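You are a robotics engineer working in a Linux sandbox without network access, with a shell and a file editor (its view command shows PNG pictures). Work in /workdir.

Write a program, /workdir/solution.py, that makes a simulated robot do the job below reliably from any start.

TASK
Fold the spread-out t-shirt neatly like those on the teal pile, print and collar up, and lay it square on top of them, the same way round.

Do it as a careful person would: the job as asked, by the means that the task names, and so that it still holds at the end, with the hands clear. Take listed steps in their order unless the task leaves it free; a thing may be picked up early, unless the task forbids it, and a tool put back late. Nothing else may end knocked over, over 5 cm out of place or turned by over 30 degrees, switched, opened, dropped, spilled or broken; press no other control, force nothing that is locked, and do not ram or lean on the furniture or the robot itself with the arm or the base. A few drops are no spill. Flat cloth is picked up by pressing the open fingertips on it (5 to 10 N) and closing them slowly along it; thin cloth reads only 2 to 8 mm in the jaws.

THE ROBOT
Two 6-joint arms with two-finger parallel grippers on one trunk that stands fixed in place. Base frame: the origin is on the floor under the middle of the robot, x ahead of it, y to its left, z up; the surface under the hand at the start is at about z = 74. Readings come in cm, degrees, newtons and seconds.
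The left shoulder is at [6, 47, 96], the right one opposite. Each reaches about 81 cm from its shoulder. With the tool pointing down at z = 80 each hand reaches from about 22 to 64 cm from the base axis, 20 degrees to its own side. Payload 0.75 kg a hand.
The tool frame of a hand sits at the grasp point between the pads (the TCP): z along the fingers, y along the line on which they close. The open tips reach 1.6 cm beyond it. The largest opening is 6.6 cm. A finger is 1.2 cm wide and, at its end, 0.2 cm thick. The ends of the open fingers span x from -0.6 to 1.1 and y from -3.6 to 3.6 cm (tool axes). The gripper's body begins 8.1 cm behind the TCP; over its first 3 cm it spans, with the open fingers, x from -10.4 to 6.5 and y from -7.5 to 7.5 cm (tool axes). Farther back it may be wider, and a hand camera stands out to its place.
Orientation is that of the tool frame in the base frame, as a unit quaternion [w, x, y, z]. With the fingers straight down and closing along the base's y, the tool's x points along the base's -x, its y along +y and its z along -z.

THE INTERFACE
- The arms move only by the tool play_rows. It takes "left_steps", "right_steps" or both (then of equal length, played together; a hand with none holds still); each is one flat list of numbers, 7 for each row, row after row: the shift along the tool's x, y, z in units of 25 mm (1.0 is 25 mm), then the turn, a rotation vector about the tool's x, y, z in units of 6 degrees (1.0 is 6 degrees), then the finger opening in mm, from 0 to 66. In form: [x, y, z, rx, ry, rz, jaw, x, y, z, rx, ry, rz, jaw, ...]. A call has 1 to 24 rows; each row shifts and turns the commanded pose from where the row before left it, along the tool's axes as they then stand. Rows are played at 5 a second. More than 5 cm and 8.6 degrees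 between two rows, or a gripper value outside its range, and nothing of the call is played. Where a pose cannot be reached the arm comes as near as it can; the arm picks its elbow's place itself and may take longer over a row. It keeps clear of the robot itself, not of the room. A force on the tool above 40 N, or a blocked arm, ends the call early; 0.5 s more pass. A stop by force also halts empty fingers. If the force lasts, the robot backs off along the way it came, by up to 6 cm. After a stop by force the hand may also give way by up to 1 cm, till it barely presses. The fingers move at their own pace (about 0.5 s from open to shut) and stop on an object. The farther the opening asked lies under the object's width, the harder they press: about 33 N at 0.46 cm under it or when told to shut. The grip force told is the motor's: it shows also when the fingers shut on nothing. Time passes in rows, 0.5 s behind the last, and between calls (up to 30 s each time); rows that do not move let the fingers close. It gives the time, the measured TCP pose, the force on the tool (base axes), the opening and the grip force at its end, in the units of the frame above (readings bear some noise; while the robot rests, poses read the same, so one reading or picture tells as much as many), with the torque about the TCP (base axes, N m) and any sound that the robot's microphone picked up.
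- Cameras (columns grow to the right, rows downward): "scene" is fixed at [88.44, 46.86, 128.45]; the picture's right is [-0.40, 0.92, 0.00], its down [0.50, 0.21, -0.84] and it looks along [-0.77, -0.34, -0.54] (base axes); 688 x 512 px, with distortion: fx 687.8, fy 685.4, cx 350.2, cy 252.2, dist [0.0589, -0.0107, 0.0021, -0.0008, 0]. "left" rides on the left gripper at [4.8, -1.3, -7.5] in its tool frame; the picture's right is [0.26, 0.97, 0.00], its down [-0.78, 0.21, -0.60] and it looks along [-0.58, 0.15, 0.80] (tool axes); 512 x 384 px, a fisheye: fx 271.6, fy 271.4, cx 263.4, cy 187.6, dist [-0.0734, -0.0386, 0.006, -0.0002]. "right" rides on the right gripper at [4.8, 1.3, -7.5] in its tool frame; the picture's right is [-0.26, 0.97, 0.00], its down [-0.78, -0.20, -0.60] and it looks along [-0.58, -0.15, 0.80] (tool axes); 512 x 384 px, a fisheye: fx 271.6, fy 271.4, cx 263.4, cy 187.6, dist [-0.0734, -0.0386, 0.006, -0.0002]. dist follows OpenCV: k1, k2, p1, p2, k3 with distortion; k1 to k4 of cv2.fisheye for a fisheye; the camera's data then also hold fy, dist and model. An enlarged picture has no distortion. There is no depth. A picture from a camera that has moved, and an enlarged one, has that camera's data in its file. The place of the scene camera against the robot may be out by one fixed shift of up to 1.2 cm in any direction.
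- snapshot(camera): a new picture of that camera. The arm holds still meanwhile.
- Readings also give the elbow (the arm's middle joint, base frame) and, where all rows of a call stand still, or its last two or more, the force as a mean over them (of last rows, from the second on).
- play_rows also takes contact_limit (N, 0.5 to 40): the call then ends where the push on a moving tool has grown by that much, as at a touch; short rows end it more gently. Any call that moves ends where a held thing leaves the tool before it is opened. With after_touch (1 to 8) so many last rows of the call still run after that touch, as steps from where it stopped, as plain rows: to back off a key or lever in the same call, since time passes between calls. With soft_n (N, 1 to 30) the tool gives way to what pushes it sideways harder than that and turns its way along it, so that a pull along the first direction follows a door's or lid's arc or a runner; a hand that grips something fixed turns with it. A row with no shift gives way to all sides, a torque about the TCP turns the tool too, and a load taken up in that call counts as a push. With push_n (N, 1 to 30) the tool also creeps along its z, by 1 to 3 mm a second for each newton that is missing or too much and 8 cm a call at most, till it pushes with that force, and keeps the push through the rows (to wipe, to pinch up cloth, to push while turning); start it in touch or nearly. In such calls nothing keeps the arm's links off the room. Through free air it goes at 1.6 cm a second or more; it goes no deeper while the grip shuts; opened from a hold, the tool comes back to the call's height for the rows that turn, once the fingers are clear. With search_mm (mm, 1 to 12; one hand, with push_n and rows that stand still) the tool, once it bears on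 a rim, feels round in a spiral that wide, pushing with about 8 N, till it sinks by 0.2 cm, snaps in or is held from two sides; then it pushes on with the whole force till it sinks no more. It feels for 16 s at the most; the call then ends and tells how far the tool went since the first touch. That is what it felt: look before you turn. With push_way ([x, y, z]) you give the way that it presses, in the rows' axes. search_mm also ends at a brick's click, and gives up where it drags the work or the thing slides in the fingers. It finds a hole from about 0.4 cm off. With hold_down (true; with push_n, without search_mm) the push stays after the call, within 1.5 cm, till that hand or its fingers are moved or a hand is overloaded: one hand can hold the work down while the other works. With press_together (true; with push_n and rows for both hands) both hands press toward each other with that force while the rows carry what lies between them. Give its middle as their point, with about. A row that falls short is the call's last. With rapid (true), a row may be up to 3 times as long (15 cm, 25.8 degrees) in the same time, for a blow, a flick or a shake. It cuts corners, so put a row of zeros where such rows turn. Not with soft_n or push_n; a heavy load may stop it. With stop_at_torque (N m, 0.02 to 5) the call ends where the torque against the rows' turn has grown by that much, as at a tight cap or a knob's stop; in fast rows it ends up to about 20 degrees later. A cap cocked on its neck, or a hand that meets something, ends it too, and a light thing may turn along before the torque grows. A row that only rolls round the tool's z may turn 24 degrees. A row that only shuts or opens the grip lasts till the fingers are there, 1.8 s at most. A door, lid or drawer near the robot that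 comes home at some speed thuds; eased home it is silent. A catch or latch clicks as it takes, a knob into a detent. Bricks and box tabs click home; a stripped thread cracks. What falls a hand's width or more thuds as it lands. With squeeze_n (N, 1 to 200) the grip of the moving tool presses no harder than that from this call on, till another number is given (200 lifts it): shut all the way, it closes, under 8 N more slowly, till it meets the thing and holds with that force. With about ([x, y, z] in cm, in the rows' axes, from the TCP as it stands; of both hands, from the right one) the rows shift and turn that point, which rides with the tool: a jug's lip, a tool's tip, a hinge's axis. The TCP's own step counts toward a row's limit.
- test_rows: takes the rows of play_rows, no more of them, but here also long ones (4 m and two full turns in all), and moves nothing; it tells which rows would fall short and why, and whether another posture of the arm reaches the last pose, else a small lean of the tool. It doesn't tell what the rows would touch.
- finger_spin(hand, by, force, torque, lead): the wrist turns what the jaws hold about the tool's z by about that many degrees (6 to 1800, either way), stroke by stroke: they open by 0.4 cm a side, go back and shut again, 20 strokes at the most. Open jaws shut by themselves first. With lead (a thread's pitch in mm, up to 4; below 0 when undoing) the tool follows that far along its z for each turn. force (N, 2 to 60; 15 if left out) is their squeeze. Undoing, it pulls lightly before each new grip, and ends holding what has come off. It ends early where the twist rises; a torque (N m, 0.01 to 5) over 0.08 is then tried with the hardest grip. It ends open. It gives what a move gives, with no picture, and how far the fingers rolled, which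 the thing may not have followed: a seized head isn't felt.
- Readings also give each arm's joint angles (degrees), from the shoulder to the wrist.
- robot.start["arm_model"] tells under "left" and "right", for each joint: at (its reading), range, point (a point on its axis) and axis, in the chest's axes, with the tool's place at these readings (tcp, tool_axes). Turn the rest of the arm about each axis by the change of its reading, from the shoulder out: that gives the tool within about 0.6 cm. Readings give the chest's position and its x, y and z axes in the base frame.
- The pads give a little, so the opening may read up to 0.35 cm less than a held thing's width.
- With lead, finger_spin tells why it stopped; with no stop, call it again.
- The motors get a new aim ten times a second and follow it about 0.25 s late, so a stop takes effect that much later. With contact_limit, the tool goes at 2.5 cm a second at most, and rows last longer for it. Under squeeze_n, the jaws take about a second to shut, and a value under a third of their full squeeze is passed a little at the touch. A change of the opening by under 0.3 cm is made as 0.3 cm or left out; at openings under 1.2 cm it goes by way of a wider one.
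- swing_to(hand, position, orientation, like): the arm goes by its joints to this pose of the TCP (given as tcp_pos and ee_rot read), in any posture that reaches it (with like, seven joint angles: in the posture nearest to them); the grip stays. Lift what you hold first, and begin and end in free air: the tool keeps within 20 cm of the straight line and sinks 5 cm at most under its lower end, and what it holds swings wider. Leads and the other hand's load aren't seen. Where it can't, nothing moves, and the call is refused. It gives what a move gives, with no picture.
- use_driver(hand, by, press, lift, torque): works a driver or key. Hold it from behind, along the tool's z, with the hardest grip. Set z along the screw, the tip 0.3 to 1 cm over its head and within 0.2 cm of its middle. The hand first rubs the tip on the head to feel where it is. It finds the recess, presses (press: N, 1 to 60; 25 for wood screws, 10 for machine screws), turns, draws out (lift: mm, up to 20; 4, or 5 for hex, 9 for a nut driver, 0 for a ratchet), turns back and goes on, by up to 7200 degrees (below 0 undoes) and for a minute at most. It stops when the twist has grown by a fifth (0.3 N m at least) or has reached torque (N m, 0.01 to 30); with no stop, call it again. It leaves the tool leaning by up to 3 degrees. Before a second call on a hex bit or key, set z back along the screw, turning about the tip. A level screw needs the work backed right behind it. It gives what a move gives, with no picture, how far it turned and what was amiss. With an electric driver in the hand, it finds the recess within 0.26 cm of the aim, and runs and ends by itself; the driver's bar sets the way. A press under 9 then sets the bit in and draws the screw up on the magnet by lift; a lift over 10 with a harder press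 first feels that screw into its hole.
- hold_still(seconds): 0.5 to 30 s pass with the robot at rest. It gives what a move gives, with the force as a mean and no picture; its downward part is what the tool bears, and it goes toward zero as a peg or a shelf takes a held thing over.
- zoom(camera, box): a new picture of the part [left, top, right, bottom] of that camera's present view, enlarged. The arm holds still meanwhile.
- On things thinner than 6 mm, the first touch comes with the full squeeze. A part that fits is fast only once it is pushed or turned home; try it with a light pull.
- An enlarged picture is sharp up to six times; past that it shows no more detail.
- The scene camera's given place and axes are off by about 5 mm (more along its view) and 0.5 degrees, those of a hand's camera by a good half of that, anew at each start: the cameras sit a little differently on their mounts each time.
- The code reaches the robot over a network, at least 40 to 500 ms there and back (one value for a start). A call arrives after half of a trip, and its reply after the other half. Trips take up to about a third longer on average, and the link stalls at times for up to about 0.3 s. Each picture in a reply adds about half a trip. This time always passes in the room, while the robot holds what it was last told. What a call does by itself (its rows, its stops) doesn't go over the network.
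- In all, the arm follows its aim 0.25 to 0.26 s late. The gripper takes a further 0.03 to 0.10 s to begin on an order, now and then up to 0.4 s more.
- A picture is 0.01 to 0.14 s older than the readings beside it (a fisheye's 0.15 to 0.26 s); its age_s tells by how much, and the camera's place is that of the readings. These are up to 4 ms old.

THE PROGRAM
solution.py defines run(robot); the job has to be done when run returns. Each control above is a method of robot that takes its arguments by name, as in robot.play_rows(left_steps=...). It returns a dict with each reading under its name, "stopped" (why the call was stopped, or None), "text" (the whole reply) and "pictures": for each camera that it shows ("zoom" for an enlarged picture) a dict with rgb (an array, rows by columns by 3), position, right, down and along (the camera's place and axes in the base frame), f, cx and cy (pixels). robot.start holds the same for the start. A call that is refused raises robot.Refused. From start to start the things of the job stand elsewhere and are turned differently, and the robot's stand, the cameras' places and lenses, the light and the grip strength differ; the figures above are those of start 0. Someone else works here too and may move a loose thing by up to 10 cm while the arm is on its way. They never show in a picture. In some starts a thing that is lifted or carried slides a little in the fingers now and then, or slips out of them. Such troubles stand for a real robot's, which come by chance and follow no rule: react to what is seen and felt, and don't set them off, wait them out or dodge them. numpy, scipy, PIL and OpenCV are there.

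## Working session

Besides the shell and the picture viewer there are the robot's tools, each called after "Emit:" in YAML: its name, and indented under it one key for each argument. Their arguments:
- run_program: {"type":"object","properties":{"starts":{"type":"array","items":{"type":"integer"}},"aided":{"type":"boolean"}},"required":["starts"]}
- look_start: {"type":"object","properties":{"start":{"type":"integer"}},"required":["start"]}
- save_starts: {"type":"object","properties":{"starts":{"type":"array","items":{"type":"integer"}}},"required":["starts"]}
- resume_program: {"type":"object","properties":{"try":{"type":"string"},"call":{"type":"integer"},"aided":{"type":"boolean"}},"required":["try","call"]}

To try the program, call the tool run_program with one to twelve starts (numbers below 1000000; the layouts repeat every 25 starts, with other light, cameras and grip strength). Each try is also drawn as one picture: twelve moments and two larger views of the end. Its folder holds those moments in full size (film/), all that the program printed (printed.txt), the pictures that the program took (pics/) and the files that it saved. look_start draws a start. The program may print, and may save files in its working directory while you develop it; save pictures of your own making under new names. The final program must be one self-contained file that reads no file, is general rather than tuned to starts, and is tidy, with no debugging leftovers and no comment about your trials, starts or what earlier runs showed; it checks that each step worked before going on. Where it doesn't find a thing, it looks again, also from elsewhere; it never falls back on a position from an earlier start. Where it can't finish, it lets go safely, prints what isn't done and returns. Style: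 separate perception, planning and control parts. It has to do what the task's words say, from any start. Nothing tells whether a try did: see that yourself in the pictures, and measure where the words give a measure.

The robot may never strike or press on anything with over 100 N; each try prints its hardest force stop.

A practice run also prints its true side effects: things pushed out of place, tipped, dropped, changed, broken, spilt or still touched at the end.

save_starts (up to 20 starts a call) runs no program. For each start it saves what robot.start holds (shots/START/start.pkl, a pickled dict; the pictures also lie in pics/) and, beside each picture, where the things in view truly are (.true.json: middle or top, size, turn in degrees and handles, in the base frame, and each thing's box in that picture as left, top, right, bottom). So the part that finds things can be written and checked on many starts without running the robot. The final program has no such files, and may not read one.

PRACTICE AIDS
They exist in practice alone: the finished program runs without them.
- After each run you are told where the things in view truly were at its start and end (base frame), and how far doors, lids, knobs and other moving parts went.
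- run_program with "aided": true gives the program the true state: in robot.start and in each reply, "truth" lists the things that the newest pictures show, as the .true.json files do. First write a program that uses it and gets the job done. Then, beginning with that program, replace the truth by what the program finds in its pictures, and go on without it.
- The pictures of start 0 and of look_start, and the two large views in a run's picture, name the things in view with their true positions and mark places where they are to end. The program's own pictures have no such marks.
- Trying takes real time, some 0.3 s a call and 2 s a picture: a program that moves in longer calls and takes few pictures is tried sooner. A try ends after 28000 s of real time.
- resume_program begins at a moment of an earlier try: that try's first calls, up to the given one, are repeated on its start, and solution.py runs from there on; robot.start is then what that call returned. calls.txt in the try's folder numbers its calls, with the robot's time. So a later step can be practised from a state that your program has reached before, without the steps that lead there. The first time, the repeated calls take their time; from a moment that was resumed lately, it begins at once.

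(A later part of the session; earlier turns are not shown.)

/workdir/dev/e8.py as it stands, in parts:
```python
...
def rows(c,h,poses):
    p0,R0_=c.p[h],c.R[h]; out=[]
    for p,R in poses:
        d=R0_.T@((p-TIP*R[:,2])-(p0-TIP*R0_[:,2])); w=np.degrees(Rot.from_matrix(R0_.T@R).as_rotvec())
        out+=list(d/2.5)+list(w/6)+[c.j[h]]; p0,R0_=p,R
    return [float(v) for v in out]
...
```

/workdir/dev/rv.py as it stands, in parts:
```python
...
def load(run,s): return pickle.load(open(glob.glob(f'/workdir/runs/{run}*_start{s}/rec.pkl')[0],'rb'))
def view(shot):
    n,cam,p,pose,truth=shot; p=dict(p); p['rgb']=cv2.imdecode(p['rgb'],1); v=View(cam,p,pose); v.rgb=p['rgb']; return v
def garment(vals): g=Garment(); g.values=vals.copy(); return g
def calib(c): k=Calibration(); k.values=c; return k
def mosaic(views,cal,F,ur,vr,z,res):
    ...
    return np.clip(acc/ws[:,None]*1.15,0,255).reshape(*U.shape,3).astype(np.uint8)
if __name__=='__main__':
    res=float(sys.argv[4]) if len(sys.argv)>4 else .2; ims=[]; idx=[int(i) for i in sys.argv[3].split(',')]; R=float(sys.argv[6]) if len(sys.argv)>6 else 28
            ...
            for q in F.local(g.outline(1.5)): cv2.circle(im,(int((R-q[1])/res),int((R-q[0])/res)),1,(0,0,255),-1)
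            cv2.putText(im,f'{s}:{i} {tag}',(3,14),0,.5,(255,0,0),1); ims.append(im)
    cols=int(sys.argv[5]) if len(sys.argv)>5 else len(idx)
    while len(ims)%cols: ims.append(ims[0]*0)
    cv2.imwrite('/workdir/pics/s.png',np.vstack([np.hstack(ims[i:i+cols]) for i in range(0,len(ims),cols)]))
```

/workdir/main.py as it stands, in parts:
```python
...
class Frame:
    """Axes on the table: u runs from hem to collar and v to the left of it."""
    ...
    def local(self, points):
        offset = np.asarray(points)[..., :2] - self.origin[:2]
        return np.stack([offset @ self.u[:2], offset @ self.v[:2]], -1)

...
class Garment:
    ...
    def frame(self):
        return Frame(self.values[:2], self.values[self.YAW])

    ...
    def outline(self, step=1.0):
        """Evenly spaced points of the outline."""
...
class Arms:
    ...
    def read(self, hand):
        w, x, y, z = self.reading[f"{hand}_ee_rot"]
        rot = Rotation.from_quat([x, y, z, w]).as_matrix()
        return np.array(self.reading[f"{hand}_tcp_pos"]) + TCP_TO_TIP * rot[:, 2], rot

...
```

```bash
cd /workdir; grep -n -A3 -E "carry<fold_side" runs/018_start6/log.txt | head -30 | cut -c1-220; echo; grep -n -A3 -E "carry<fold_side" runs/018_start1/log.txt | head -30 | cut -c1-220; echo; for s in 0 1 4 6 7 8; do echo "== $s"; grep -A2 -E "\] carry<" runs/018_start$s/log.txt | grep -oE "carry<[a-z_]+|op=[0-9.]+ g=[0-9.]+" | tr '\n' ' ' | sed 's/carry</\n/g'; echo; done
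```

```text
54:[36 t=49.3 real=365] carry<fold_side<run rows=12 
55-    l p=[52.7 26.1 77.3] dp=[-0.4  0.4 -0.3] tilt=2 F=[-4.  2.  1.] op=0.3 g=2.0 q=[24, 44, 0, 74, 0, 62, 86]
56-    r p=[32.2  2.5 77.1] dp=[-0.3 -0.5 -0.5] tilt=2 F=[-1. -3.  0.] op=0.32 g=21.6 q=[62, 55, 0, 52, 0, 74, 1]
57:[37 t=52.6 real=410] carry<fold_side<run rows=13 
58-    l p=[34.9 36.4 75.7] dp=[ 0.7 -0.3  0.2] tilt=2 F=[ 1. -1.  1.] op=0.3 g=2.9 q=[20, 18, 0, 130, 0, 33, 82]
59-    r p=[26.6  5.1 74.2] dp=[-0.  -0.4 -0.1] tilt=3 F=[-3. -6.  3.] op=0.32 g=21.0 q=[69, 58, 0, 51, 0, 72, 7]
60:[38 t=53.9 real=422] let_go<carry<fold_side rows=3 
61-    l p=[34.8 36.5 80.8] dp=[-0.1  0.1 -0.9] tilt=3 F=[-1. -0. -1.] op=4.02 g=0.1 q=[20, 10, 0, 128, 0, 44, 82]
62-    r p=[26.2  4.3 77.9] dp=[-0.3 -0.8 -2.3] tilt=5 F=[ 0.  1. -2.] op=4.02 g=0.1 q=[69, 55, 0, 51, 0, 78, 7]
63-[39 t=59.0 real=426] travel<look_from<observe rows=22 
--
112:[70 t=97.5 real=609] carry<fold_side<run rows=12 
113-    l p=[34.5 26.4 78.4] dp=[-0.1  0.1  0.2] tilt=1 F=[ 1. -1.  0.] op=0.35 g=3.6 q=[36, 19, 0, 120, 0, 41, 124]
114-    r p=[36.2 -4.3 77.5] dp=[-0.2 -0.4 -0.7] tilt=3 F=[2. 3. 1.] op=0.49 g=3.9 q=[55, 47, 0, 68, 0, 67, -31]
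115-[71 t=99.5 real=658] fold_side<run rows=6 

54:[36 t=49.8 real=416] carry<fold_side<run rows=12 
55-    l p=[53.5 25.  77.2] dp=[-0.4  0.1 -0.4] tilt=2 F=[-6.  2.  1.] op=0.28 g=1.9 q=[24, 47, 0, 69, 0, 64, 84]
56-    r p=[32.9  1.6 77.1] dp=[-0.4 -0.3 -0.4] tilt=4 F=[-3. -5.  2.] op=0.39 g=21.7 q=[60, 54, 0, 54, 3, 69, 0]
57:[37 t=53.1 real=455] carry<fold_side<run rows=13 
58-    l p=[34.7 35.6 75.6] dp=[ 0.3 -0.3  0.1] tilt=1 F=[0. 0. 1.] op=0.28 g=2.0 q=[21, 19, 0, 128, 0, 33, 81]
59-    r p=[27.1  4.4 74.7] dp=[ 0.  -0.5 -0.3] tilt=4 F=[-2. -6.  3.] op=0.39 g=20.7 q=[67, 57, 0, 53, 3, 67, 6]
60:[38 t=54.4 real=466] let_go<carry<fold_side rows=3 
61-    l p=[34.3 35.7 80.8] dp=[-0.4  0.1 -0.9] tilt=3 F=[-1.  0. -2.] op=3.98 g=0.1 q=[21, 10, 0, 127, 0, 44, 81]
62-    r p=[26.7  3.6 78.3] dp=[-0.3 -0.8 -2.2] tilt=4 F=[ 0.  0. -2.] op=3.99 g=0.1 q=[67, 54, 0, 52, 4, 74, 6]
63-[39 t=59.5 real=471] travel<look_from<observe rows=22 
--
89:[55 t=78.8 real=541] carry<fold_side<run rows=12 
90-    l p=[51.6 24.8 77.2] dp=[-0.3  0.1 -0.4] tilt=2 F=[-4.  2.  1.] op=0.29 g=2.4 q=[25, 44, 0, 75, 0, 62, 87]
91-    r p=[31.6  0.9 77.1] dp=[-0.3 -0.4 -0.4] tilt=4 F=[-1. -1.  1.] op=0.34 g=21.0 q=[61, 51, 0, 61, 3, 65, -1]
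92-[56 t=80.7 real=588] fold_side<run rows=6 
--
144:[88 t=126.3 real=797] carry<fold_side<run rows=12 
145-    l p=[37.2 26.5 78.5] dp=[-0.1  0.2  0.3] tilt=1 F=[ 1. -1.  1.] op=0.26 g=21.0 q=[32, 22, 0, 113, 0, 44, 118]
146-    r p=[37.3 -4.6 76.9] dp=[-0.  -0.8 -1.2] tilt=4 F=[ 3.  4. -1.] op=0.34 g=4.1 q=[53, 48, 0, 67, 3, 62, -32]
147-[89 t=128.2 real=811] fold_side<run rows=6 

== 0

fold_side op=0.21 g=32.9 op=0.28 g=32.5 
fold_side op=0.32 g=5.2 op=0.35 g=6.6 
fold_across op=0.28 g=8.5 op=0.45 g=7.5 
fold_across op=0.28 g=7.9 op=0.42 g=6.7 
lay_on_pile op=0.8 g=5.6 op=0.63 g=27.3 
== 1

fold_side op=0.28 g=1.9 op=0.39 g=21.7 
fold_side op=0.28 g=2.0 op=0.39 g=20.7 
fold_side op=0.29 g=2.4 op=0.34 g=21.0 
fold_side op=0.26 g=21.0 op=0.34 g=4.1 
fold_across op=0.26 g=21.4 op=0.46 g=3.3 
fold_across op=0.26 g=21.3 op=0.46 g=3.7 
lay_on_pile op=0.69 g=13.3 op=0.7 g=11.4 
== 4

fold_side op=0.18 g=32.8 op=0.32 g=33.0 
fold_side op=0.22 g=32.9 op=0.36 g=4.1 
fold_across op=0.29 g=3.9 op=0.36 g=4.2 
fold_across op=0.22 g=32.9 op=0.36 g=4.0 
lay_on_pile op=0.65 g=20.1 op=0.65 g=25.7 
== 6

fold_side op=0.3 g=2.0 op=0.32 g=21.6 
fold_side op=0.3 g=2.9 op=0.32 g=21.0 
fold_side op=0.35 g=3.6 op=0.49 g=3.9 
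== 7

fold_side op=0.22 g=33.2 op=0.38 g=4.0 
fold_side op=0.22 g=33.2 op=0.51 g=5.6 
fold_across op=0.26 g=32.9 op=0.42 g=3.8 
fold_across op=0.26 g=32.9 op=0.42 g=3.4 
lay_on_pile op=0.67 g=26.3 op=0.64 g=22.9 
== 8

fold_side op=0.24 g=26.1 op=0.31 g=25.8 
fold_side op=0.31 g=2.5 op=0.37 g=25.8 
fold_across op=0.22 g=26.0 op=0.37 g=8.2 
fold_across op=0.2 g=25.7 op=0.36 g=7.9 
lay_on_pile op=0.68 g=20.6 op=0.71 g=16.9 
```

```bash
cd /workdir; cat > dev/pk.py <<'EOF'
"""pk.py run starts: strip, package and final pile, large"""
import sys
src=open('/workdir/dev/rv.py').read().split("if __name__")[0]; exec(src)
res=float(sys.argv[3]) if len(sys.argv)>3 else .1; rows=[]
for s in sys.argv[2].split(','):
    st,rec=load(sys.argv[1],s); S=rec['states']; tags=[x[0] for x in S]
    if 'final' not in tags: continue
    f=tags.index('final'); l=len(tags)-1-tags[::-1].index('lifted'); ims=[]
    for i in (l-1,l+1,f):
        tag,n,gv,pv,c,T=S[i]; g=garment(pv if i==f else gv); F=Frame(g.middle,g.frame.yaw); R=15
        if i==l-1: F=Frame(g.frame(32,0),g.frame.yaw)
        z=g.top-.3+(1.5 if i==f else 0)
        im=mosaic([view(x) for x in rec['shots'][n-6:n]],calib(c),F,(-R,R),(-R,R),z,res)
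        for q in F.local(g.outline(1.5)): cv2.circle(im,(int((R-q[1])/res),int((R-q[0])/res)),1,(0,0,255),-1)
        cv2.putText(im,f'{s}:{i} {tag}',(3,14),0,.5,(255,0,0),1); ims.append(im)
    rows.append(np.vstack(ims))
cv2.imwrite('/workdir/pics/s.png',np.hstack(rows))
EOF
python3 dev/pk.py 018 0,1,4,7,8 0.09; ls runs/018_start0 runs/018_start0/film
```

```text
runs/018_start0:
calls.txt
film
film.png
log.txt
pics
printed.txt
rec.pkl
solution.py

runs/018_start0/film:
00_0s.png
01_13s.png
02_31s.png
03_52s.png
04_68s.png
05_82s.png
06_100s.png
07_117s.png
08_135s.png
09_162s.png
10_184s.png
11_203s.png
```

View /workdir/pics/s.png

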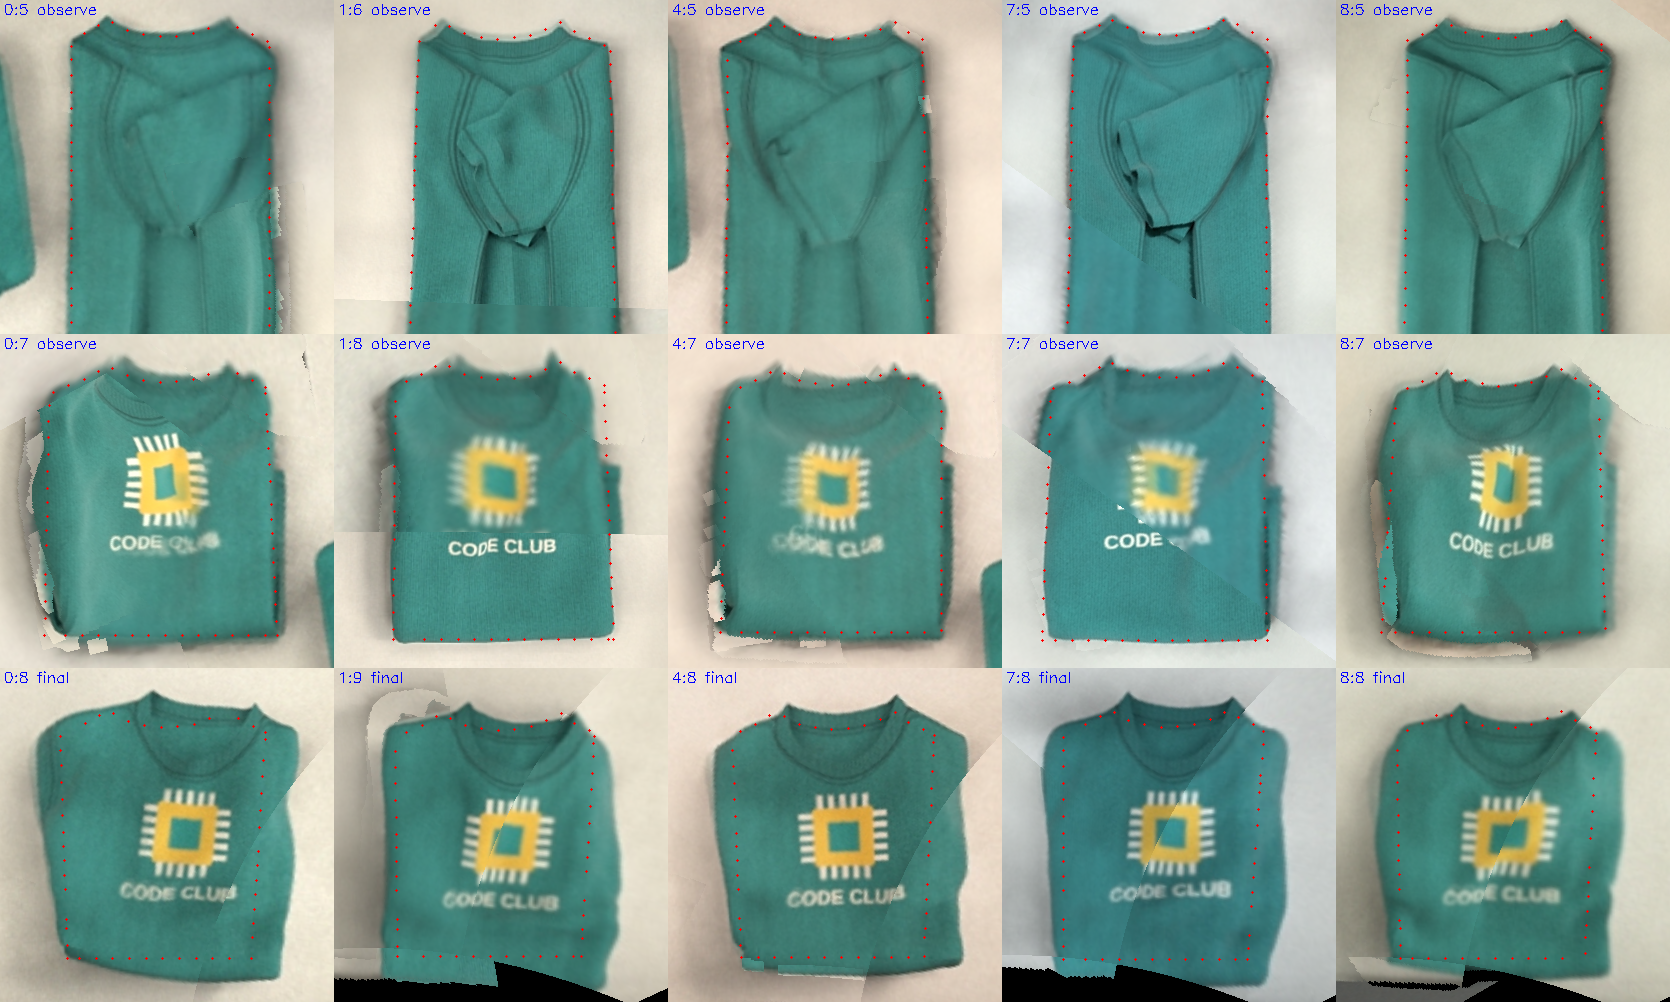

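```bash
cd /workdir; for s in 0 1 2 3 4 5; do echo "== $s"; grep -E "STATE|PARCEL|ONPILE" runs/016_start$s/log.txt | cut -c1-200 | awk 'NR>=5'; done; for s in 0 7 8; do echo "== 018 $s"; grep -E "STATE|PARCEL|ONPILE" runs/018_start$s/log.txt | cut -c1-200 | awk 'NR>=3'; done; cat runs/017_start*/log.txt | grep -E "STATE|PARCEL|ONPILE" | cut -c1-200
```

```text
== 0
STATE observe shots=45 pose=[33.5 -5.9 84. ] size=1.003 h=1.2 folds=[ 10.3   9.8   8.8   7.7 -99.  -99. ] sup=1.00/1.00 miss=-1.8..0.4 pile=[ 38.5 -23.2] 2.0
STATE observe shots=54 pose=[ 69.8   2.1 182.3] size=1.003 h=1.2 folds=[ 10.5   8.5   9.2   8.6 -99.  -99. ] sup=0.94/1.00 miss=-1.7..0.6 pile=[ 38.5 -23.2] 2.1
STATE observe shots=66 pose=[ 15.7 -11.6  14.6] size=1.003 h=1.5 folds=[ 9.   9.4  8.8 10.1 14.6 22.3] sup=0.82/0.92 miss=-1.3..1.5 pile=[ 38.5 -23.2] 2.2
STATE observe shots=75 pose=[ 15.6 -11.6  14.5] size=1.003 h=1.8 folds=[ 8.8  9.5  8.9  9.9 14.3 20.6] sup=0.80/0.86 miss=-1.6..2.2 pile=[ 40.5 -22.8] -8.5
STATE observe shots=84 pose=[ 15.3 -10.9  13.3] size=1.003 h=1.9 folds=[ 8.6  9.5  9.1  9.8 14.8 19.8] sup=0.79/0.86 miss=-1.8..2.8 pile=[ 40.7 -22.8] -10.1
STATE observe shots=93 pose=[ 15.6 -11.6  14.5] size=1.003 h=1.8 folds=[ 9.2  9.3  8.7 10.  13.7 20.3] sup=0.79/0.87 miss=-1.8..2.3 pile=[ 41.1 -22.7] -12.6
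STATE observe shots=102 pose=[ 15.8 -11.9  15.2] size=1.003 h=1.8 folds=[ 9.3  9.2  8.6 10.2 13.6 20.4] sup=0.79/0.87 miss=-1.7..2.3 pile=[ 41.1 -22.7] -13.0
STATE observe shots=111 pose=[ 15.6 -11.7  14.6] size=1.003 h=1.8 folds=[ 9.2  9.3  8.7 10.1 13.7 20.3] sup=0.79/0.86 miss=-1.9..2.3 pile=[ 41.  -22.7] -12.2
STATE observe shots=120 pose=[ 15.5 -11.4  14. ] size=1.003 h=1.9 folds=[ 9.   9.5  8.7  9.9 13.9 20.4] sup=0.79/0.87 miss=-1.9..2.4 pile=[ 41.2 -22.8] -13.0
STATE end shots=120 pose=[ 15.5 -11.4  14. ] size=1.003 h=1.9 folds=[ 9.   9.5  8.7  9.9 13.9 20.4] sup=0.79/0.87 miss=-1.9..2.4 pile=[ 41.2 -22.8] -13.0
== 1
STATE observe shots=45 pose=[33.8 -6.5 83.5] size=0.998 h=1.2 folds=[  9.8   9.2   9.2   7.5 -99.  -99. ] sup=1.00/1.00 miss=-1.9..0.3 pile=[ 32.8 -28.5] 1.5
STATE observe shots=54 pose=[ 70.3   0.1 180.4] size=0.998 h=1.2 folds=[  9.7   7.6  10.    8.9 -99.  -99. ] sup=1.00/1.00 miss=-1.1..0.6 pile=[ 32.8 -28.5] 1.6
STATE observe shots=66 pose=[ 15.2 -15.5 379.8] size=0.998 h=2.3 folds=[ 8.7  9.9  8.5 10.2 21.8 25.7] sup=1.00/1.00 miss=-1.3..2.8 pile=[ 32.8 -28.5] 1.8
STATE final shots=78 pose=[ 15.2 -15.5 379.8] size=0.998 h=2.3 folds=[ 8.7  9.9  8.5 10.2 21.8 25.7] sup=0.00/0.55 miss=0.0..0.0 pile=[ 32.8 -28.5] 1.8
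STATE end shots=78 pose=[ 15.2 -15.5 379.8] size=0.998 h=2.3 folds=[ 8.7  9.9  8.5 10.2 21.8 25.7] sup=0.00/0.55 miss=0.0..0.0 pile=[ 32.8 -28.5] 1.8
== 2
STATE observe shots=45 pose=[32.3 -6.5 82.9] size=1.000 h=1.2 folds=[  9.4   8.3   9.2   8.4 -99.  -99. ] sup=1.00/1.00 miss=-1.5..0.5 pile=[ 33.8 -28.8] 2.2
STATE observe shots=54 pose=[ 70.5   2.7 182.7] size=1.000 h=1.2 folds=[  9.7   7.7   9.3   8.8 -99.  -99. ] sup=0.94/1.00 miss=-2.0..0.6 pile=[ 33.7 -28.8] 2.2
STATE observe shots=66 pose=[17.2 -4.7  9.9] size=1.000 h=2.0 folds=[10.2  8.1  8.4 10.1 22.7 21.8] sup=0.97/1.00 miss=-8.3..1.0 pile=[ 33.8 -28.8] 2.2
STATE observe shots=75 pose=[17.2 -4.7  9.9] size=1.000 h=2.1 folds=[10.2  8.   8.4 10.1 22.7 21.8] sup=0.99/1.00 miss=-7.6..1.0 pile=[ 33.8 -28.8] 2.2
STATE observe shots=84 pose=[17.2 -4.6  9.7] size=1.000 h=2.1 folds=[10.1  8.   8.5 10.  22.6 21.8] sup=0.99/1.00 miss=-8.4..1.0 pile=[ 33.8 -28.8] 2.1
STATE observe shots=93 pose=[17.2 -4.6  9.9] size=1.000 h=2.1 folds=[10.1  8.   8.4 10.1 22.6 21.8] sup=0.99/1.00 miss=-8.9..1.1 pile=[ 33.8 -28.8] 2.3
STATE observe shots=102 pose=[17.3 -4.8 10. ] size=1.000 h=2.1 folds=[10.3  8.1  8.3 10.  22.7 21.8] sup=0.99/1.00 miss=-8.4..1.0 pile=[ 33.8 -28.8] 2.3
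STATE observe shots=111 pose=[17.2 -4.6  9.7] size=1.000 h=2.1 folds=[10.2  8.1  8.5 10.  22.7 21.9] sup=0.99/1.00 miss=-7.5..1.0 pile=[ 33.8 -28.8] 2.1
STATE observe shots=120 pose=[17.2 -4.7  9.9] size=1.000 h=2.1 folds=[10.2  8.1  8.4 10.  22.7 21.8] sup=0.99/1.00 miss=-7.4..1.0 pile=[ 33.8 -28.8] 2.1
STATE end shots=120 pose=[17.2 -4.7  9.9] size=1.000 h=2.1 folds=[10.2  8.1  8.4 10.  22.7 21.8] sup=0.99/1.00 miss=-7.4..1.0 pile=[ 33.8 -28.8] 2.1
== 3
STATE observe shots=45 pose=[34.2 -6.8 84.5] size=0.996 h=1.2 folds=[  9.3  10.    8.6   6.9 -99.  -99. ] sup=1.00/1.00 miss=-1.8..0.4 pile=[ 33.6 -28.5] 2.0
STATE observe shots=54 pose=[ 69.9  -0.8 177.7] size=0.996 h=1.2 folds=[  7.6   8.7  10.3   8.2 -99.  -99. ] sup=1.00/1.00 miss=-1.2..0.7 pile=[ 33.7 -28.5] 2.1
STATE observe shots=66 pose=[ 21.9   2.4 357.8] size=0.996 h=2.6 folds=[ 9.2  8.6  8.9  8.5 21.8 21.9] sup=1.00/1.00 miss=-1.4..1.1 pile=[ 33.7 -28.5] 2.1
STATE observe shots=75 pose=[ 22.    2.4 357.7] size=0.996 h=2.7 folds=[ 9.2  8.5  8.8  8.4 21.8 21.9] sup=1.00/1.00 miss=-7.7..1.5 pile=[ 33.7 -28.5] 2.1
STATE observe shots=84 pose=[ 22.    2.5 357.6] size=0.996 h=2.7 folds=[ 9.1  8.6  8.9  8.5 21.8 21.9] sup=1.00/1.00 miss=-7.8..1.3 pile=[ 33.6 -28.5] 2.1
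STATE observe shots=93 pose=[ 22.    2.3 357.9] size=0.996 h=2.6 folds=[ 9.2  8.6  8.8  8.5 21.7 21.8] sup=1.00/1.00 miss=-1.5..1.1 pile=[ 33.6 -28.5] 2.1
STATE observe shots=102 pose=[ 22.    2.4 357.8] size=0.996 h=2.7 folds=[ 9.1  8.5  8.9  8.5 21.8 21.9] sup=1.00/1.00 miss=-7.7..1.2 pile=[ 33.6 -28.5] 2.1
STATE observe shots=111 pose=[ 22.    2.4 357.9] size=0.996 h=2.6 folds=[ 9.1  8.6  8.9  8.6 21.8 21.8] sup=1.00/1.00 miss=-7.8..1.2 pile=[ 33.6 -28.5] 2.0
STATE observe shots=120 pose=[ 22.    2.4 357.9] size=0.996 h=2.7 folds=[ 9.1  8.6  8.9  8.6 21.8 21.8] sup=1.00/1.00 miss=-7.8..1.2 pile=[ 33.7 -28.5] 2.0
STATE end shots=120 pose=[ 22.    2.4 357.9] size=0.996 h=2.7 folds=[ 9.1  8.6  8.9  8.6 21.8 21.8] sup=1.00/1.00 miss=-7.8..1.2 pile=[ 33.7 -28.5] 2.0
== 4
STATE observe shots=45 pose=[32.2 -6.2 82.9] size=0.998 h=1.2 folds=[  7.1   7.    9.8  10.4 -99.  -99. ] sup=1.00/1.00 miss=-2.0..1.2 pile=[ 38.3 -23.3] 2.2
STATE observe shots=54 pose=[ 70.3  -0.4 177. ] size=0.998 h=1.2 folds=[  5.5   8.3   7.8   9.3 -99.  -99. ] sup=0.97/1.00 miss=-2.0..1.5 pile=[ 38.3 -23.3] 2.2
STATE observe shots=66 pose=[ 15.5   3.6 356.5] size=0.998 h=2.3 folds=[10.7  9.8  8.1  7.4 23.8 23.6] sup=1.00/1.00 miss=-7.9..1.4 pile=[ 38.3 -23.3] 2.2
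STATE observe shots=75 pose=[ 15.4   3.7 356.3] size=0.998 h=2.5 folds=[10.6  9.8  8.1  7.3 23.9 23.7] sup=1.00/1.00 miss=-7.8..1.3 pile=[ 38.3 -23.3] 2.4
STATE observe shots=84 pose=[ 15.4   3.8 356.1] size=0.998 h=2.5 folds=[10.5  9.8  8.2  7.3 23.9 23.8] sup=1.00/1.00 miss=-8.0..1.2 pile=[ 38.3 -23.3] 2.2
STATE observe shots=93 pose=[ 15.5   3.7 356.3] size=0.998 h=2.4 folds=[10.6  9.9  8.1  7.3 23.9 23.7] sup=1.00/1.00 miss=-8.0..1.3 pile=[ 38.3 -23.3] 2.2
STATE observe shots=102 pose=[ 15.4   3.7 356.4] size=0.998 h=2.4 folds=[10.6  9.8  8.1  7.3 23.8 23.8] sup=1.00/1.00 miss=-7.9..1.4 pile=[ 38.3 -23.3] 2.3
STATE observe shots=111 pose=[ 15.4   3.8 356.1] size=0.998 h=2.5 folds=[10.6  9.9  8.1  7.3 23.8 23.8] sup=1.00/1.00 miss=-7.9..1.2 pile=[ 38.3 -23.2] 2.2
STATE observe shots=120 pose=[ 15.4   3.6 356.5] size=0.998 h=2.4 folds=[10.7  9.9  8.   7.3 23.9 23.6] sup=1.00/1.00 miss=-8.1..1.3 pile=[ 38.3 -23.3] 2.2
STATE end shots=120 pose=[ 15.4   3.6 356.5] size=0.998 h=2.4 folds=[10.7  9.9  8.   7.3 23.9 23.6] sup=1.00/1.00 miss=-8.1..1.3 pile=[ 38.3 -23.3] 2.2
== 5
STATE observe shots=45 pose=[31.7 -6.1 81.7] size=0.998 h=1.2 folds=[  9.4   8.5   9.    7.9 -99.  -99. ] sup=1.00/1.00 miss=-1.4..0.3 pile=[ 33.5 -28.4] 1.7
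STATE observe shots=54 pose=[ 70.3   1.6 180.1] size=0.998 h=1.2 folds=[ 10.3   8.3   8.1   8.1 -99.  -99. ] sup=1.00/1.00 miss=-0.9..0.4 pile=[ 33.6 -28.4] 1.6
STATE observe shots=66 pose=[ 19.   -5.4 370.4] size=0.998 h=2.0 folds=[ 8.8  8.6  9.3 10.5 22.5 22.5] sup=0.92/1.00 miss=-6.7..1.5 pile=[ 33.5 -28.4] 1.7
STATE final shots=78 pose=[ 19.   -5.4 370.4] size=0.998 h=2.0 folds=[ 8.8  8.6  9.3 10.5 22.5 22.5] sup=0.00/0.55 miss=0.0..0.0 pile=[ 33.5 -28.4] 1.7
STATE end shots=78 pose=[ 19.   -5.4 370.4] size=0.998 h=2.0 folds=[ 8.8  8.6  9.3 10.5 22.5 22.5] sup=0.00/0.55 miss=0.0..0.0 pile=[ 33.5 -28.4] 1.7
== 018 0
STATE observe shots=27 pose=[36.9 -3.2 61.1] size=1.003 h=1.2 folds=[  8.7   8.7  99.   99.  -99.  -99. ] sup=1.00/1.00 miss=-1.5..0.5 pile=[ 38.5 -23.2] 1.9
STATE observe shots=36 pose=[31.4 -5.6 85.2] size=1.003 h=1.2 folds=[  9.    8.7  99.   99.  -99.  -99. ] sup=1.00/1.00 miss=-1.5..0.4 pile=[ 38.5 -23.2] 1.9
STATE observe shots=45 pose=[33.1 -6.4 82.5] size=1.003 h=1.2 folds=[ 10.3   9.7   7.6   8.2 -99.  -99. ] sup=1.00/1.00 miss=-1.8..0.7 pile=[ 38.5 -23.2] 2.0
STATE observe shots=54 pose=[ 70.4  -2.1 176.7] size=1.003 h=1.2 folds=[  8.6   8.5   9.2   9.2 -99.  -99. ] sup=0.90/1.00 miss=-2.0..0.8 pile=[ 38.5 -23.2] 2.0
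STATE observe shots=66 pose=[20.3  2.9 -5.5] size=1.003 h=2.5 folds=[11.  10.5 10.   8.8 20.7 21. ] sup=1.00/1.00 miss=-1.5..1.0 pile=[ 38.5 -23.2] 2.0
   PARCEL at [41.2  1.4] yaw -4.7 L=24.3 W=20.1 out=0.9 print=57
STATE final shots=78 pose=[20.3  2.9 -5.5] size=1.003 h=2.5 folds=[11.  10.5 10.   8.8 20.7 21. ] sup=0.12/0.57 miss=0.3..1.9 pile=[ 38.5 -23.2] 2.0
   PARCEL at [41.2  1.4] yaw -4.7 L=24.3 W=20.1 out=1.7 print=0
   ONPILE centre [-1.5 -1.2] corners [[-12.6, -10.3, 79.9], [-11.1, 8.2, 78.9], [8.6, 12.2, 76.6], [9.7, -12.1, 77.8]] neck [11.7 -3.4] top 81.3 open 0.37 pile [38.1, -22.5, 77.1] -89.0
STATE end shots=78 pose=[20.3  2.9 -5.5] size=1.003 h=2.5 folds=[11.  10.5 10.   8.8 20.7 21. ] sup=0.12/0.57 miss=0.3..1.9 pile=[ 38.5 -23.2] 2.0
   PARCEL at [41.2  1.4] yaw -4.7 L=24.3 W=20.1 out=1.7 print=0
== 018 7
STATE observe shots=27 pose=[37.2 -3.4 61.8] size=1.006 h=1.2 folds=[  9.1   9.2  99.   99.  -99.  -99. ] sup=1.00/1.00 miss=-1.5..0.9 pile=[ 33.5 -28.8] 2.8
STATE observe shots=36 pose=[31.5 -5.8 84.7] size=1.006 h=1.2 folds=[  9.2   9.   99.   99.  -99.  -99. ] sup=1.00/1.00 miss=-1.5..1.0 pile=[ 33.5 -28.7] 3.0
STATE observe shots=45 pose=[30.4 -6.1 81.1] size=1.006 h=1.2 folds=[  7.8   7.5  10.2  10.1 -99.  -99. ] sup=1.00/1.00 miss=-2.0..0.8 pile=[ 33.5 -28.8] 2.8
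STATE observe shots=54 pose=[ 71.1   2.9 180.6] size=1.006 h=1.2 folds=[  9.4   8.5   8.7   8.9 -99.  -99. ] sup=0.92/1.00 miss=-2.1..0.9 pile=[ 33.5 -28.8] 2.8
STATE observe shots=66 pose=[21.5  3.   0.7] size=1.006 h=2.5 folds=[11.4 10.5  8.9  8.4 20.3 20.1] sup=1.00/1.00 miss=-9.1..1.1 pile=[ 33.5 -28.8] 2.9
   PARCEL at [41.7  4.5] yaw 0.2 L=25.2 W=19.6 out=1.0 print=56
STATE final shots=78 pose=[21.5  3.   0.7] size=1.006 h=2.5 folds=[11.4 10.5  8.9  8.4 20.3 20.1] sup=0.00/0.47 miss=0.0..0.0 pile=[ 33.5 -28.8] 2.9
   PARCEL at [41.7  4.5] yaw 0.2 L=25.2 W=19.6 out=inf print=0
   ONPILE centre [-2.6 -1.1] corners [[-13.0, 8.2, 79.8], [-12.8, -10.1, 79.2], [8.7, 10.6, 77.9], [9.6, -12.2, 77.3]] neck [11.6 -1.2] top 81.8 open 0.36 pile [33.1, -27.5, 77.1] -89.0
STATE end shots=78 pose=[21.5  3.   0.7] size=1.006 h=2.5 folds=[11.4 10.5  8.9  8.4 20.3 20.1] sup=0.00/0.47 miss=0.0..0.0 pile=[ 33.5 -28.8] 2.9
   PARCEL at [41.7  4.5] yaw 0.2 L=25.2 W=19.6 out=inf print=0
== 018 8
STATE observe shots=27 pose=[37.4 -3.5 61.7] size=1.000 h=1.2 folds=[  9.3   8.5  99.   99.  -99.  -99. ] sup=1.00/1.00 miss=-1.6..0.5 pile=[ 33.2 -28.2] 2.6
STATE observe shots=36 pose=[31.5 -5.6 85.4] size=1.000 h=1.2 folds=[  9.4   8.4  99.   99.  -99.  -99. ] sup=1.00/1.00 miss=-1.4..0.5 pile=[ 33.2 -28.2] 2.6
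STATE observe shots=45 pose=[29.8 -6.1 82.8] size=1.000 h=1.2 folds=[  7.2   6.2  10.7  11.5 -99.  -99. ] sup=1.00/1.00 miss=-2.0..1.0 pile=[ 33.2 -28.2] 2.5
STATE observe shots=54 pose=[ 70.3   1.6 178.4] size=1.000 h=1.2 folds=[  9.    8.5   9.    8.9 -99.  -99. ] sup=1.00/1.00 miss=-1.2..0.8 pile=[ 33.2 -28.2] 2.5
STATE observe shots=66 pose=[19.4  1.7 -0.5] size=1.000 h=2.6 folds=[10.9  9.4  9.2  8.6 21.1 21.7] sup=0.94/1.00 miss=-9.2..1.5 pile=[ 33.2 -28.2] 2.6
   PARCEL at [40.7  2.3] yaw -1.5 L=23.7 W=19.0 out=1.4 print=60
STATE final shots=78 pose=[19.4  1.7 -0.5] size=1.000 h=2.6 folds=[10.9  9.4  9.2  8.6 21.1 21.7] sup=0.00/0.51 miss=0.0..0.0 pile=[ 33.2 -28.2] 2.6
   PARCEL at [40.7  2.3] yaw -1.5 L=23.7 W=19.0 out=inf print=0
   ONPILE centre [-2.  -0.7] corners [[-12.1, -9.7, 80.2], [-11.6, 9.0, 79.9], [9.2, -11.6, 77.9], [9.2, 9.4, 77.7]] neck [10.3 -1.3] top 81.7 open 0.34 pile [33.1, -27.5, 77.1] -89.0
STATE end shots=78 pose=[19.4  1.7 -0.5] size=1.000 h=2.6 folds=[10.9  9.4  9.2  8.6 21.1 21.7] sup=0.00/0.51 miss=0.0..0.0 pile=[ 33.2 -28.2] 2.6
   PARCEL at [40.7  2.3] yaw -1.5 L=23.7 W=19.0 out=inf print=0
```

```bash
cd /workdir; python3 dev/rv.py 016 0,2,3,5 5,6,7 0.12 6 17
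```

```text
(no output)
```

View /workdir/pics/s.png

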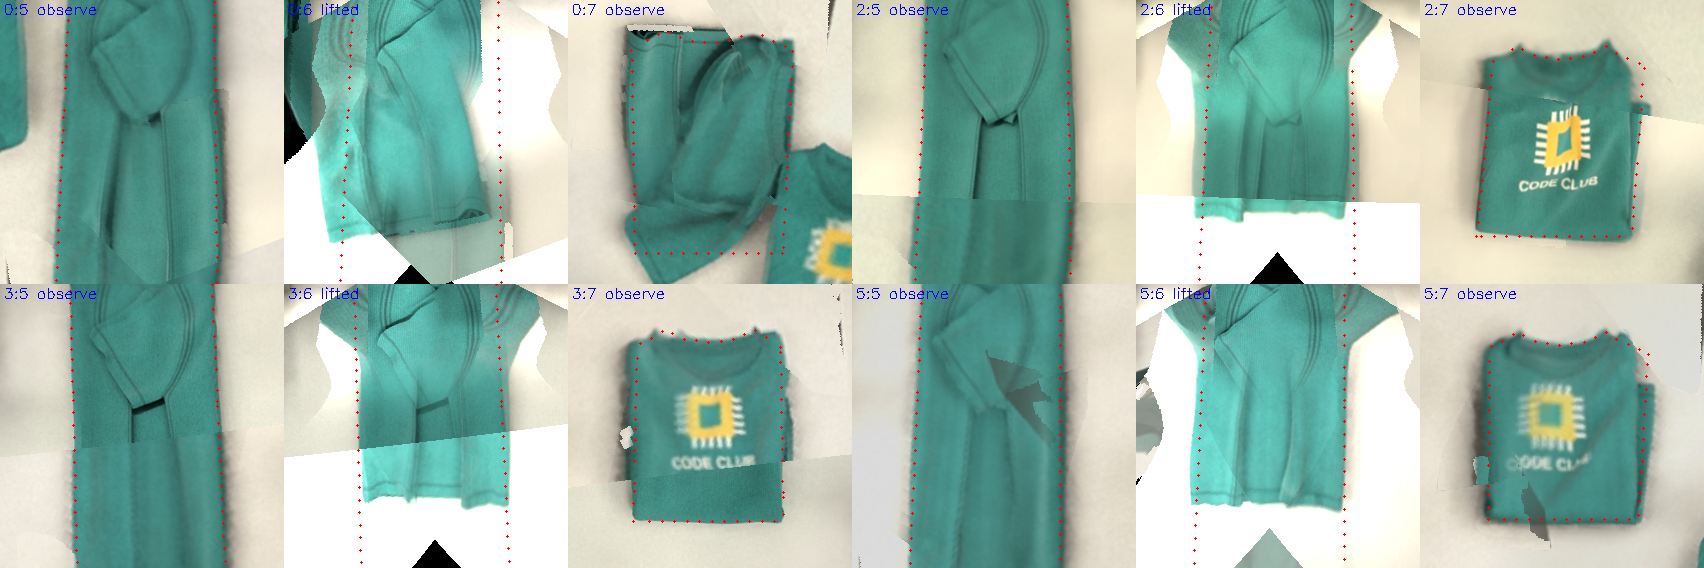

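```bash
cd /workdir; sed -n '/^def side_by_side/,/^class Transfer/p' runs/016_start1/solution.py; python3 dev/pk.py 016 1,5 0.09; grep -A1 "STATE final" runs/016_start[15]/log.txt | cut -c1-250; python3 - <<'EOF'
import pickle
for s in (1,5):
    st,rec=pickle.load(open(f'/workdir/runs/016_start{s}/rec.pkl','rb'))
    T=rec['states'][-1][5]; print(T)
EOF
```

```text
def side_by_side(frame, places, jaws=0, half_span=7.2):
    """Paths of both hands, leaning apart, through places (u, z) on the axis of a frame that points ahead."""
    jaws = np.broadcast_to(jaws, len(places))
    return {hand: [reaching(hand, frame(u, side * half_span, z), frame.yaw + side * 70, jaw, apart=11, depth=1.5)
                   for (u, z), jaw in zip(places, jaws)]
            for hand, side in zip(HANDS, (LEFT, RIGHT))}


def joined(*parts):
    return {hand: [pose for part in parts for pose in part[hand]] for hand in parts[0]}


class FoldAcross:
    """The strip is lifted by its shoulders, which draws the hem nearer, and the collar is laid over the hem."""

    JAW, INSET, LIFT = 40, 2.5, 22.5

    def __init__(self, strip, length):
        box, self.strip_length, _ = strip.box()
        self.frame, self.length = Frame(box(self.strip_length, 0), box.yaw + 180), length
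        poses = side_by_side(self.frame, [(self.INSET, TABLE + 0.5)], self.JAW, half_span=6.9)
        self.grips = {hand: Grip(path[0], self.frame.u * 0.8) for hand, path in poses.items()}

    def within_reach(self):
        return all(NEAREST_X - 1 < grip.pose.tip[0] < NEAREST_X + 5 and abs(grip.pose.tip[1]) < 13
                   for grip in self.grips.values()) and abs(wrap(self.frame.yaw)) < 8

    def lift(self):
        return side_by_side(self.frame, [(self.INSET + 0.6 + np.sin(np.pi * share), TABLE + 1 + self.LIFT * share)
                                         for share in np.linspace(0, 1, 8)[1:]])

    def drawn_hem(self, tips):
        """Where the hem comes to lie, along the frame, with the fingertips lifted to these places."""
        tip = np.mean(list(tips.values()), 0)
        return self.frame.local(tip)[0] + self.strip_length - self.INSET - (0.9 * (tip[2] - TABLE) - 5.7)

    def spine(self, hem):
        """Where the fold has to lie for the upper half to get its length."""
        return hem - (self.strip_length - self.length - 3.0)

    def end(self, hem):
        return self.spine(hem) + self.length - 4.9

    def carry(self, hem):
        start, over, end = self.INSET + 0.6, self.spine(hem) - 2, self.end(hem)
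        top = TABLE + self.length - 1.4
        level = [((start + over) / 2, (top + TABLE + self.LIFT) / 2), (over, top)]
        arc = [(over + (end - over) * np.sin(angle), TABLE + 4.5 + (top - TABLE - 4.5) * np.cos(angle))
               for angle in np.linspace(0, np.pi / 2, 10)[1:]]
        return side_by_side(self.frame, level + arc)

    def release(self, hem):
        ways, jaws = zip(*stroke(4.5, 25))
        return side_by_side(self.frame, [(self.end(hem) + way, TABLE + 3.5) for way in ways], jaws)


class Transfer:
runs/016_start1/log.txt:STATE final shots=78 pose=[ 15.2 -15.5 379.8] size=0.998 h=2.3 folds=[ 8.7  9.9  8.5 10.2 21.8 25.7] sup=0.00/0.55 miss=0.0..0.0 pile=[ 32.8 -28.5] 1.8
runs/016_start1/log.txt-   TRUE [[25.2, -14.7], [20.2, -29.7], [20.8, -22.1], [8.6, -7.1], [12.8, -25.0]] top 83.8
--
runs/016_start5/log.txt:STATE final shots=78 pose=[ 19.   -5.4 370.4] size=0.998 h=2.0 folds=[ 8.8  8.6  9.3 10.5 22.5 22.5] sup=0.00/0.55 miss=0.0..0.0 pile=[ 33.5 -28.4] 1.7
runs/016_start5/log.txt-   TRUE [[15.6, -22.7], [13.5, -32.1], [15.5, -24.6], [14.1, -25.7], [19.4, -23.0]] top 82.1
{'shirt': {'name': 'spread teal t-shirt', 'centre': [31.2, -29.0, 79.5], 'corners': [[43.4, -39.3, 77.5], [43.4, -16.7, 77.7], [21.6, -20.1, 79.7], [24.8, -37.2, 79.1]], 'top_z': 83.8, 'own_corners': [[43.9, -20.8, 79.2], [44.3, -36.6, 79.2], [42.2, -29.2, 79.0], [25.7, -19.2, 80.9]], 'lies_open': 0.31, 'neck': [35.7, -34.7, 81.0]}, 'pile1': {'name': 'folded teal t-shirt', 'centre': [33.1, -27.5, 77.1], 'size': [18.9, 22.9, 2.1], 'yaw': -89.0, 'tilt': 0, 'foot_top_z': [76.1, 78.2]}, 'pile0': {'name': 'folded teal t-shirt', 'centre': [33.0, -28.3, 75.0], 'size': [18.9, 22.9, 2.1], 'yaw': -91.0, 'tilt': 0, 'foot_top_z': [73.8, 76.2]}}
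{'shirt': {'name': 'spread teal t-shirt', 'centre': [31.1, -27.1, 79.4], 'corners': [[42.5, -36.0, 79.1], [40.6, -16.7, 76.7], [21.5, -19.0, 79.6], [22.5, -36.5, 79.4]], 'top_z': 82.1, 'own_corners': [[38.5, -25.0, 79.1], [38.1, -34.6, 79.1], [38.7, -26.8, 79.2], [37.6, -28.2, 79.2]], 'lies_open': 0.3, 'neck': [42.3, -24.6, 78.3]}, 'pile1': {'name': 'folded teal t-shirt', 'centre': [33.1, -27.5, 77.1], 'size': [18.9, 22.9, 2.1], 'yaw': -89.0, 'tilt': 0, 'foot_top_z': [76.1, 78.2]}, 'pile0': {'name': 'folded teal t-shirt', 'centre': [33.0, -28.3, 75.0], 'size': [18.9, 22.9, 2.1], 'yaw': -91.0, 'tilt': 0, 'foot_top_z': [73.8, 76.2]}}
```

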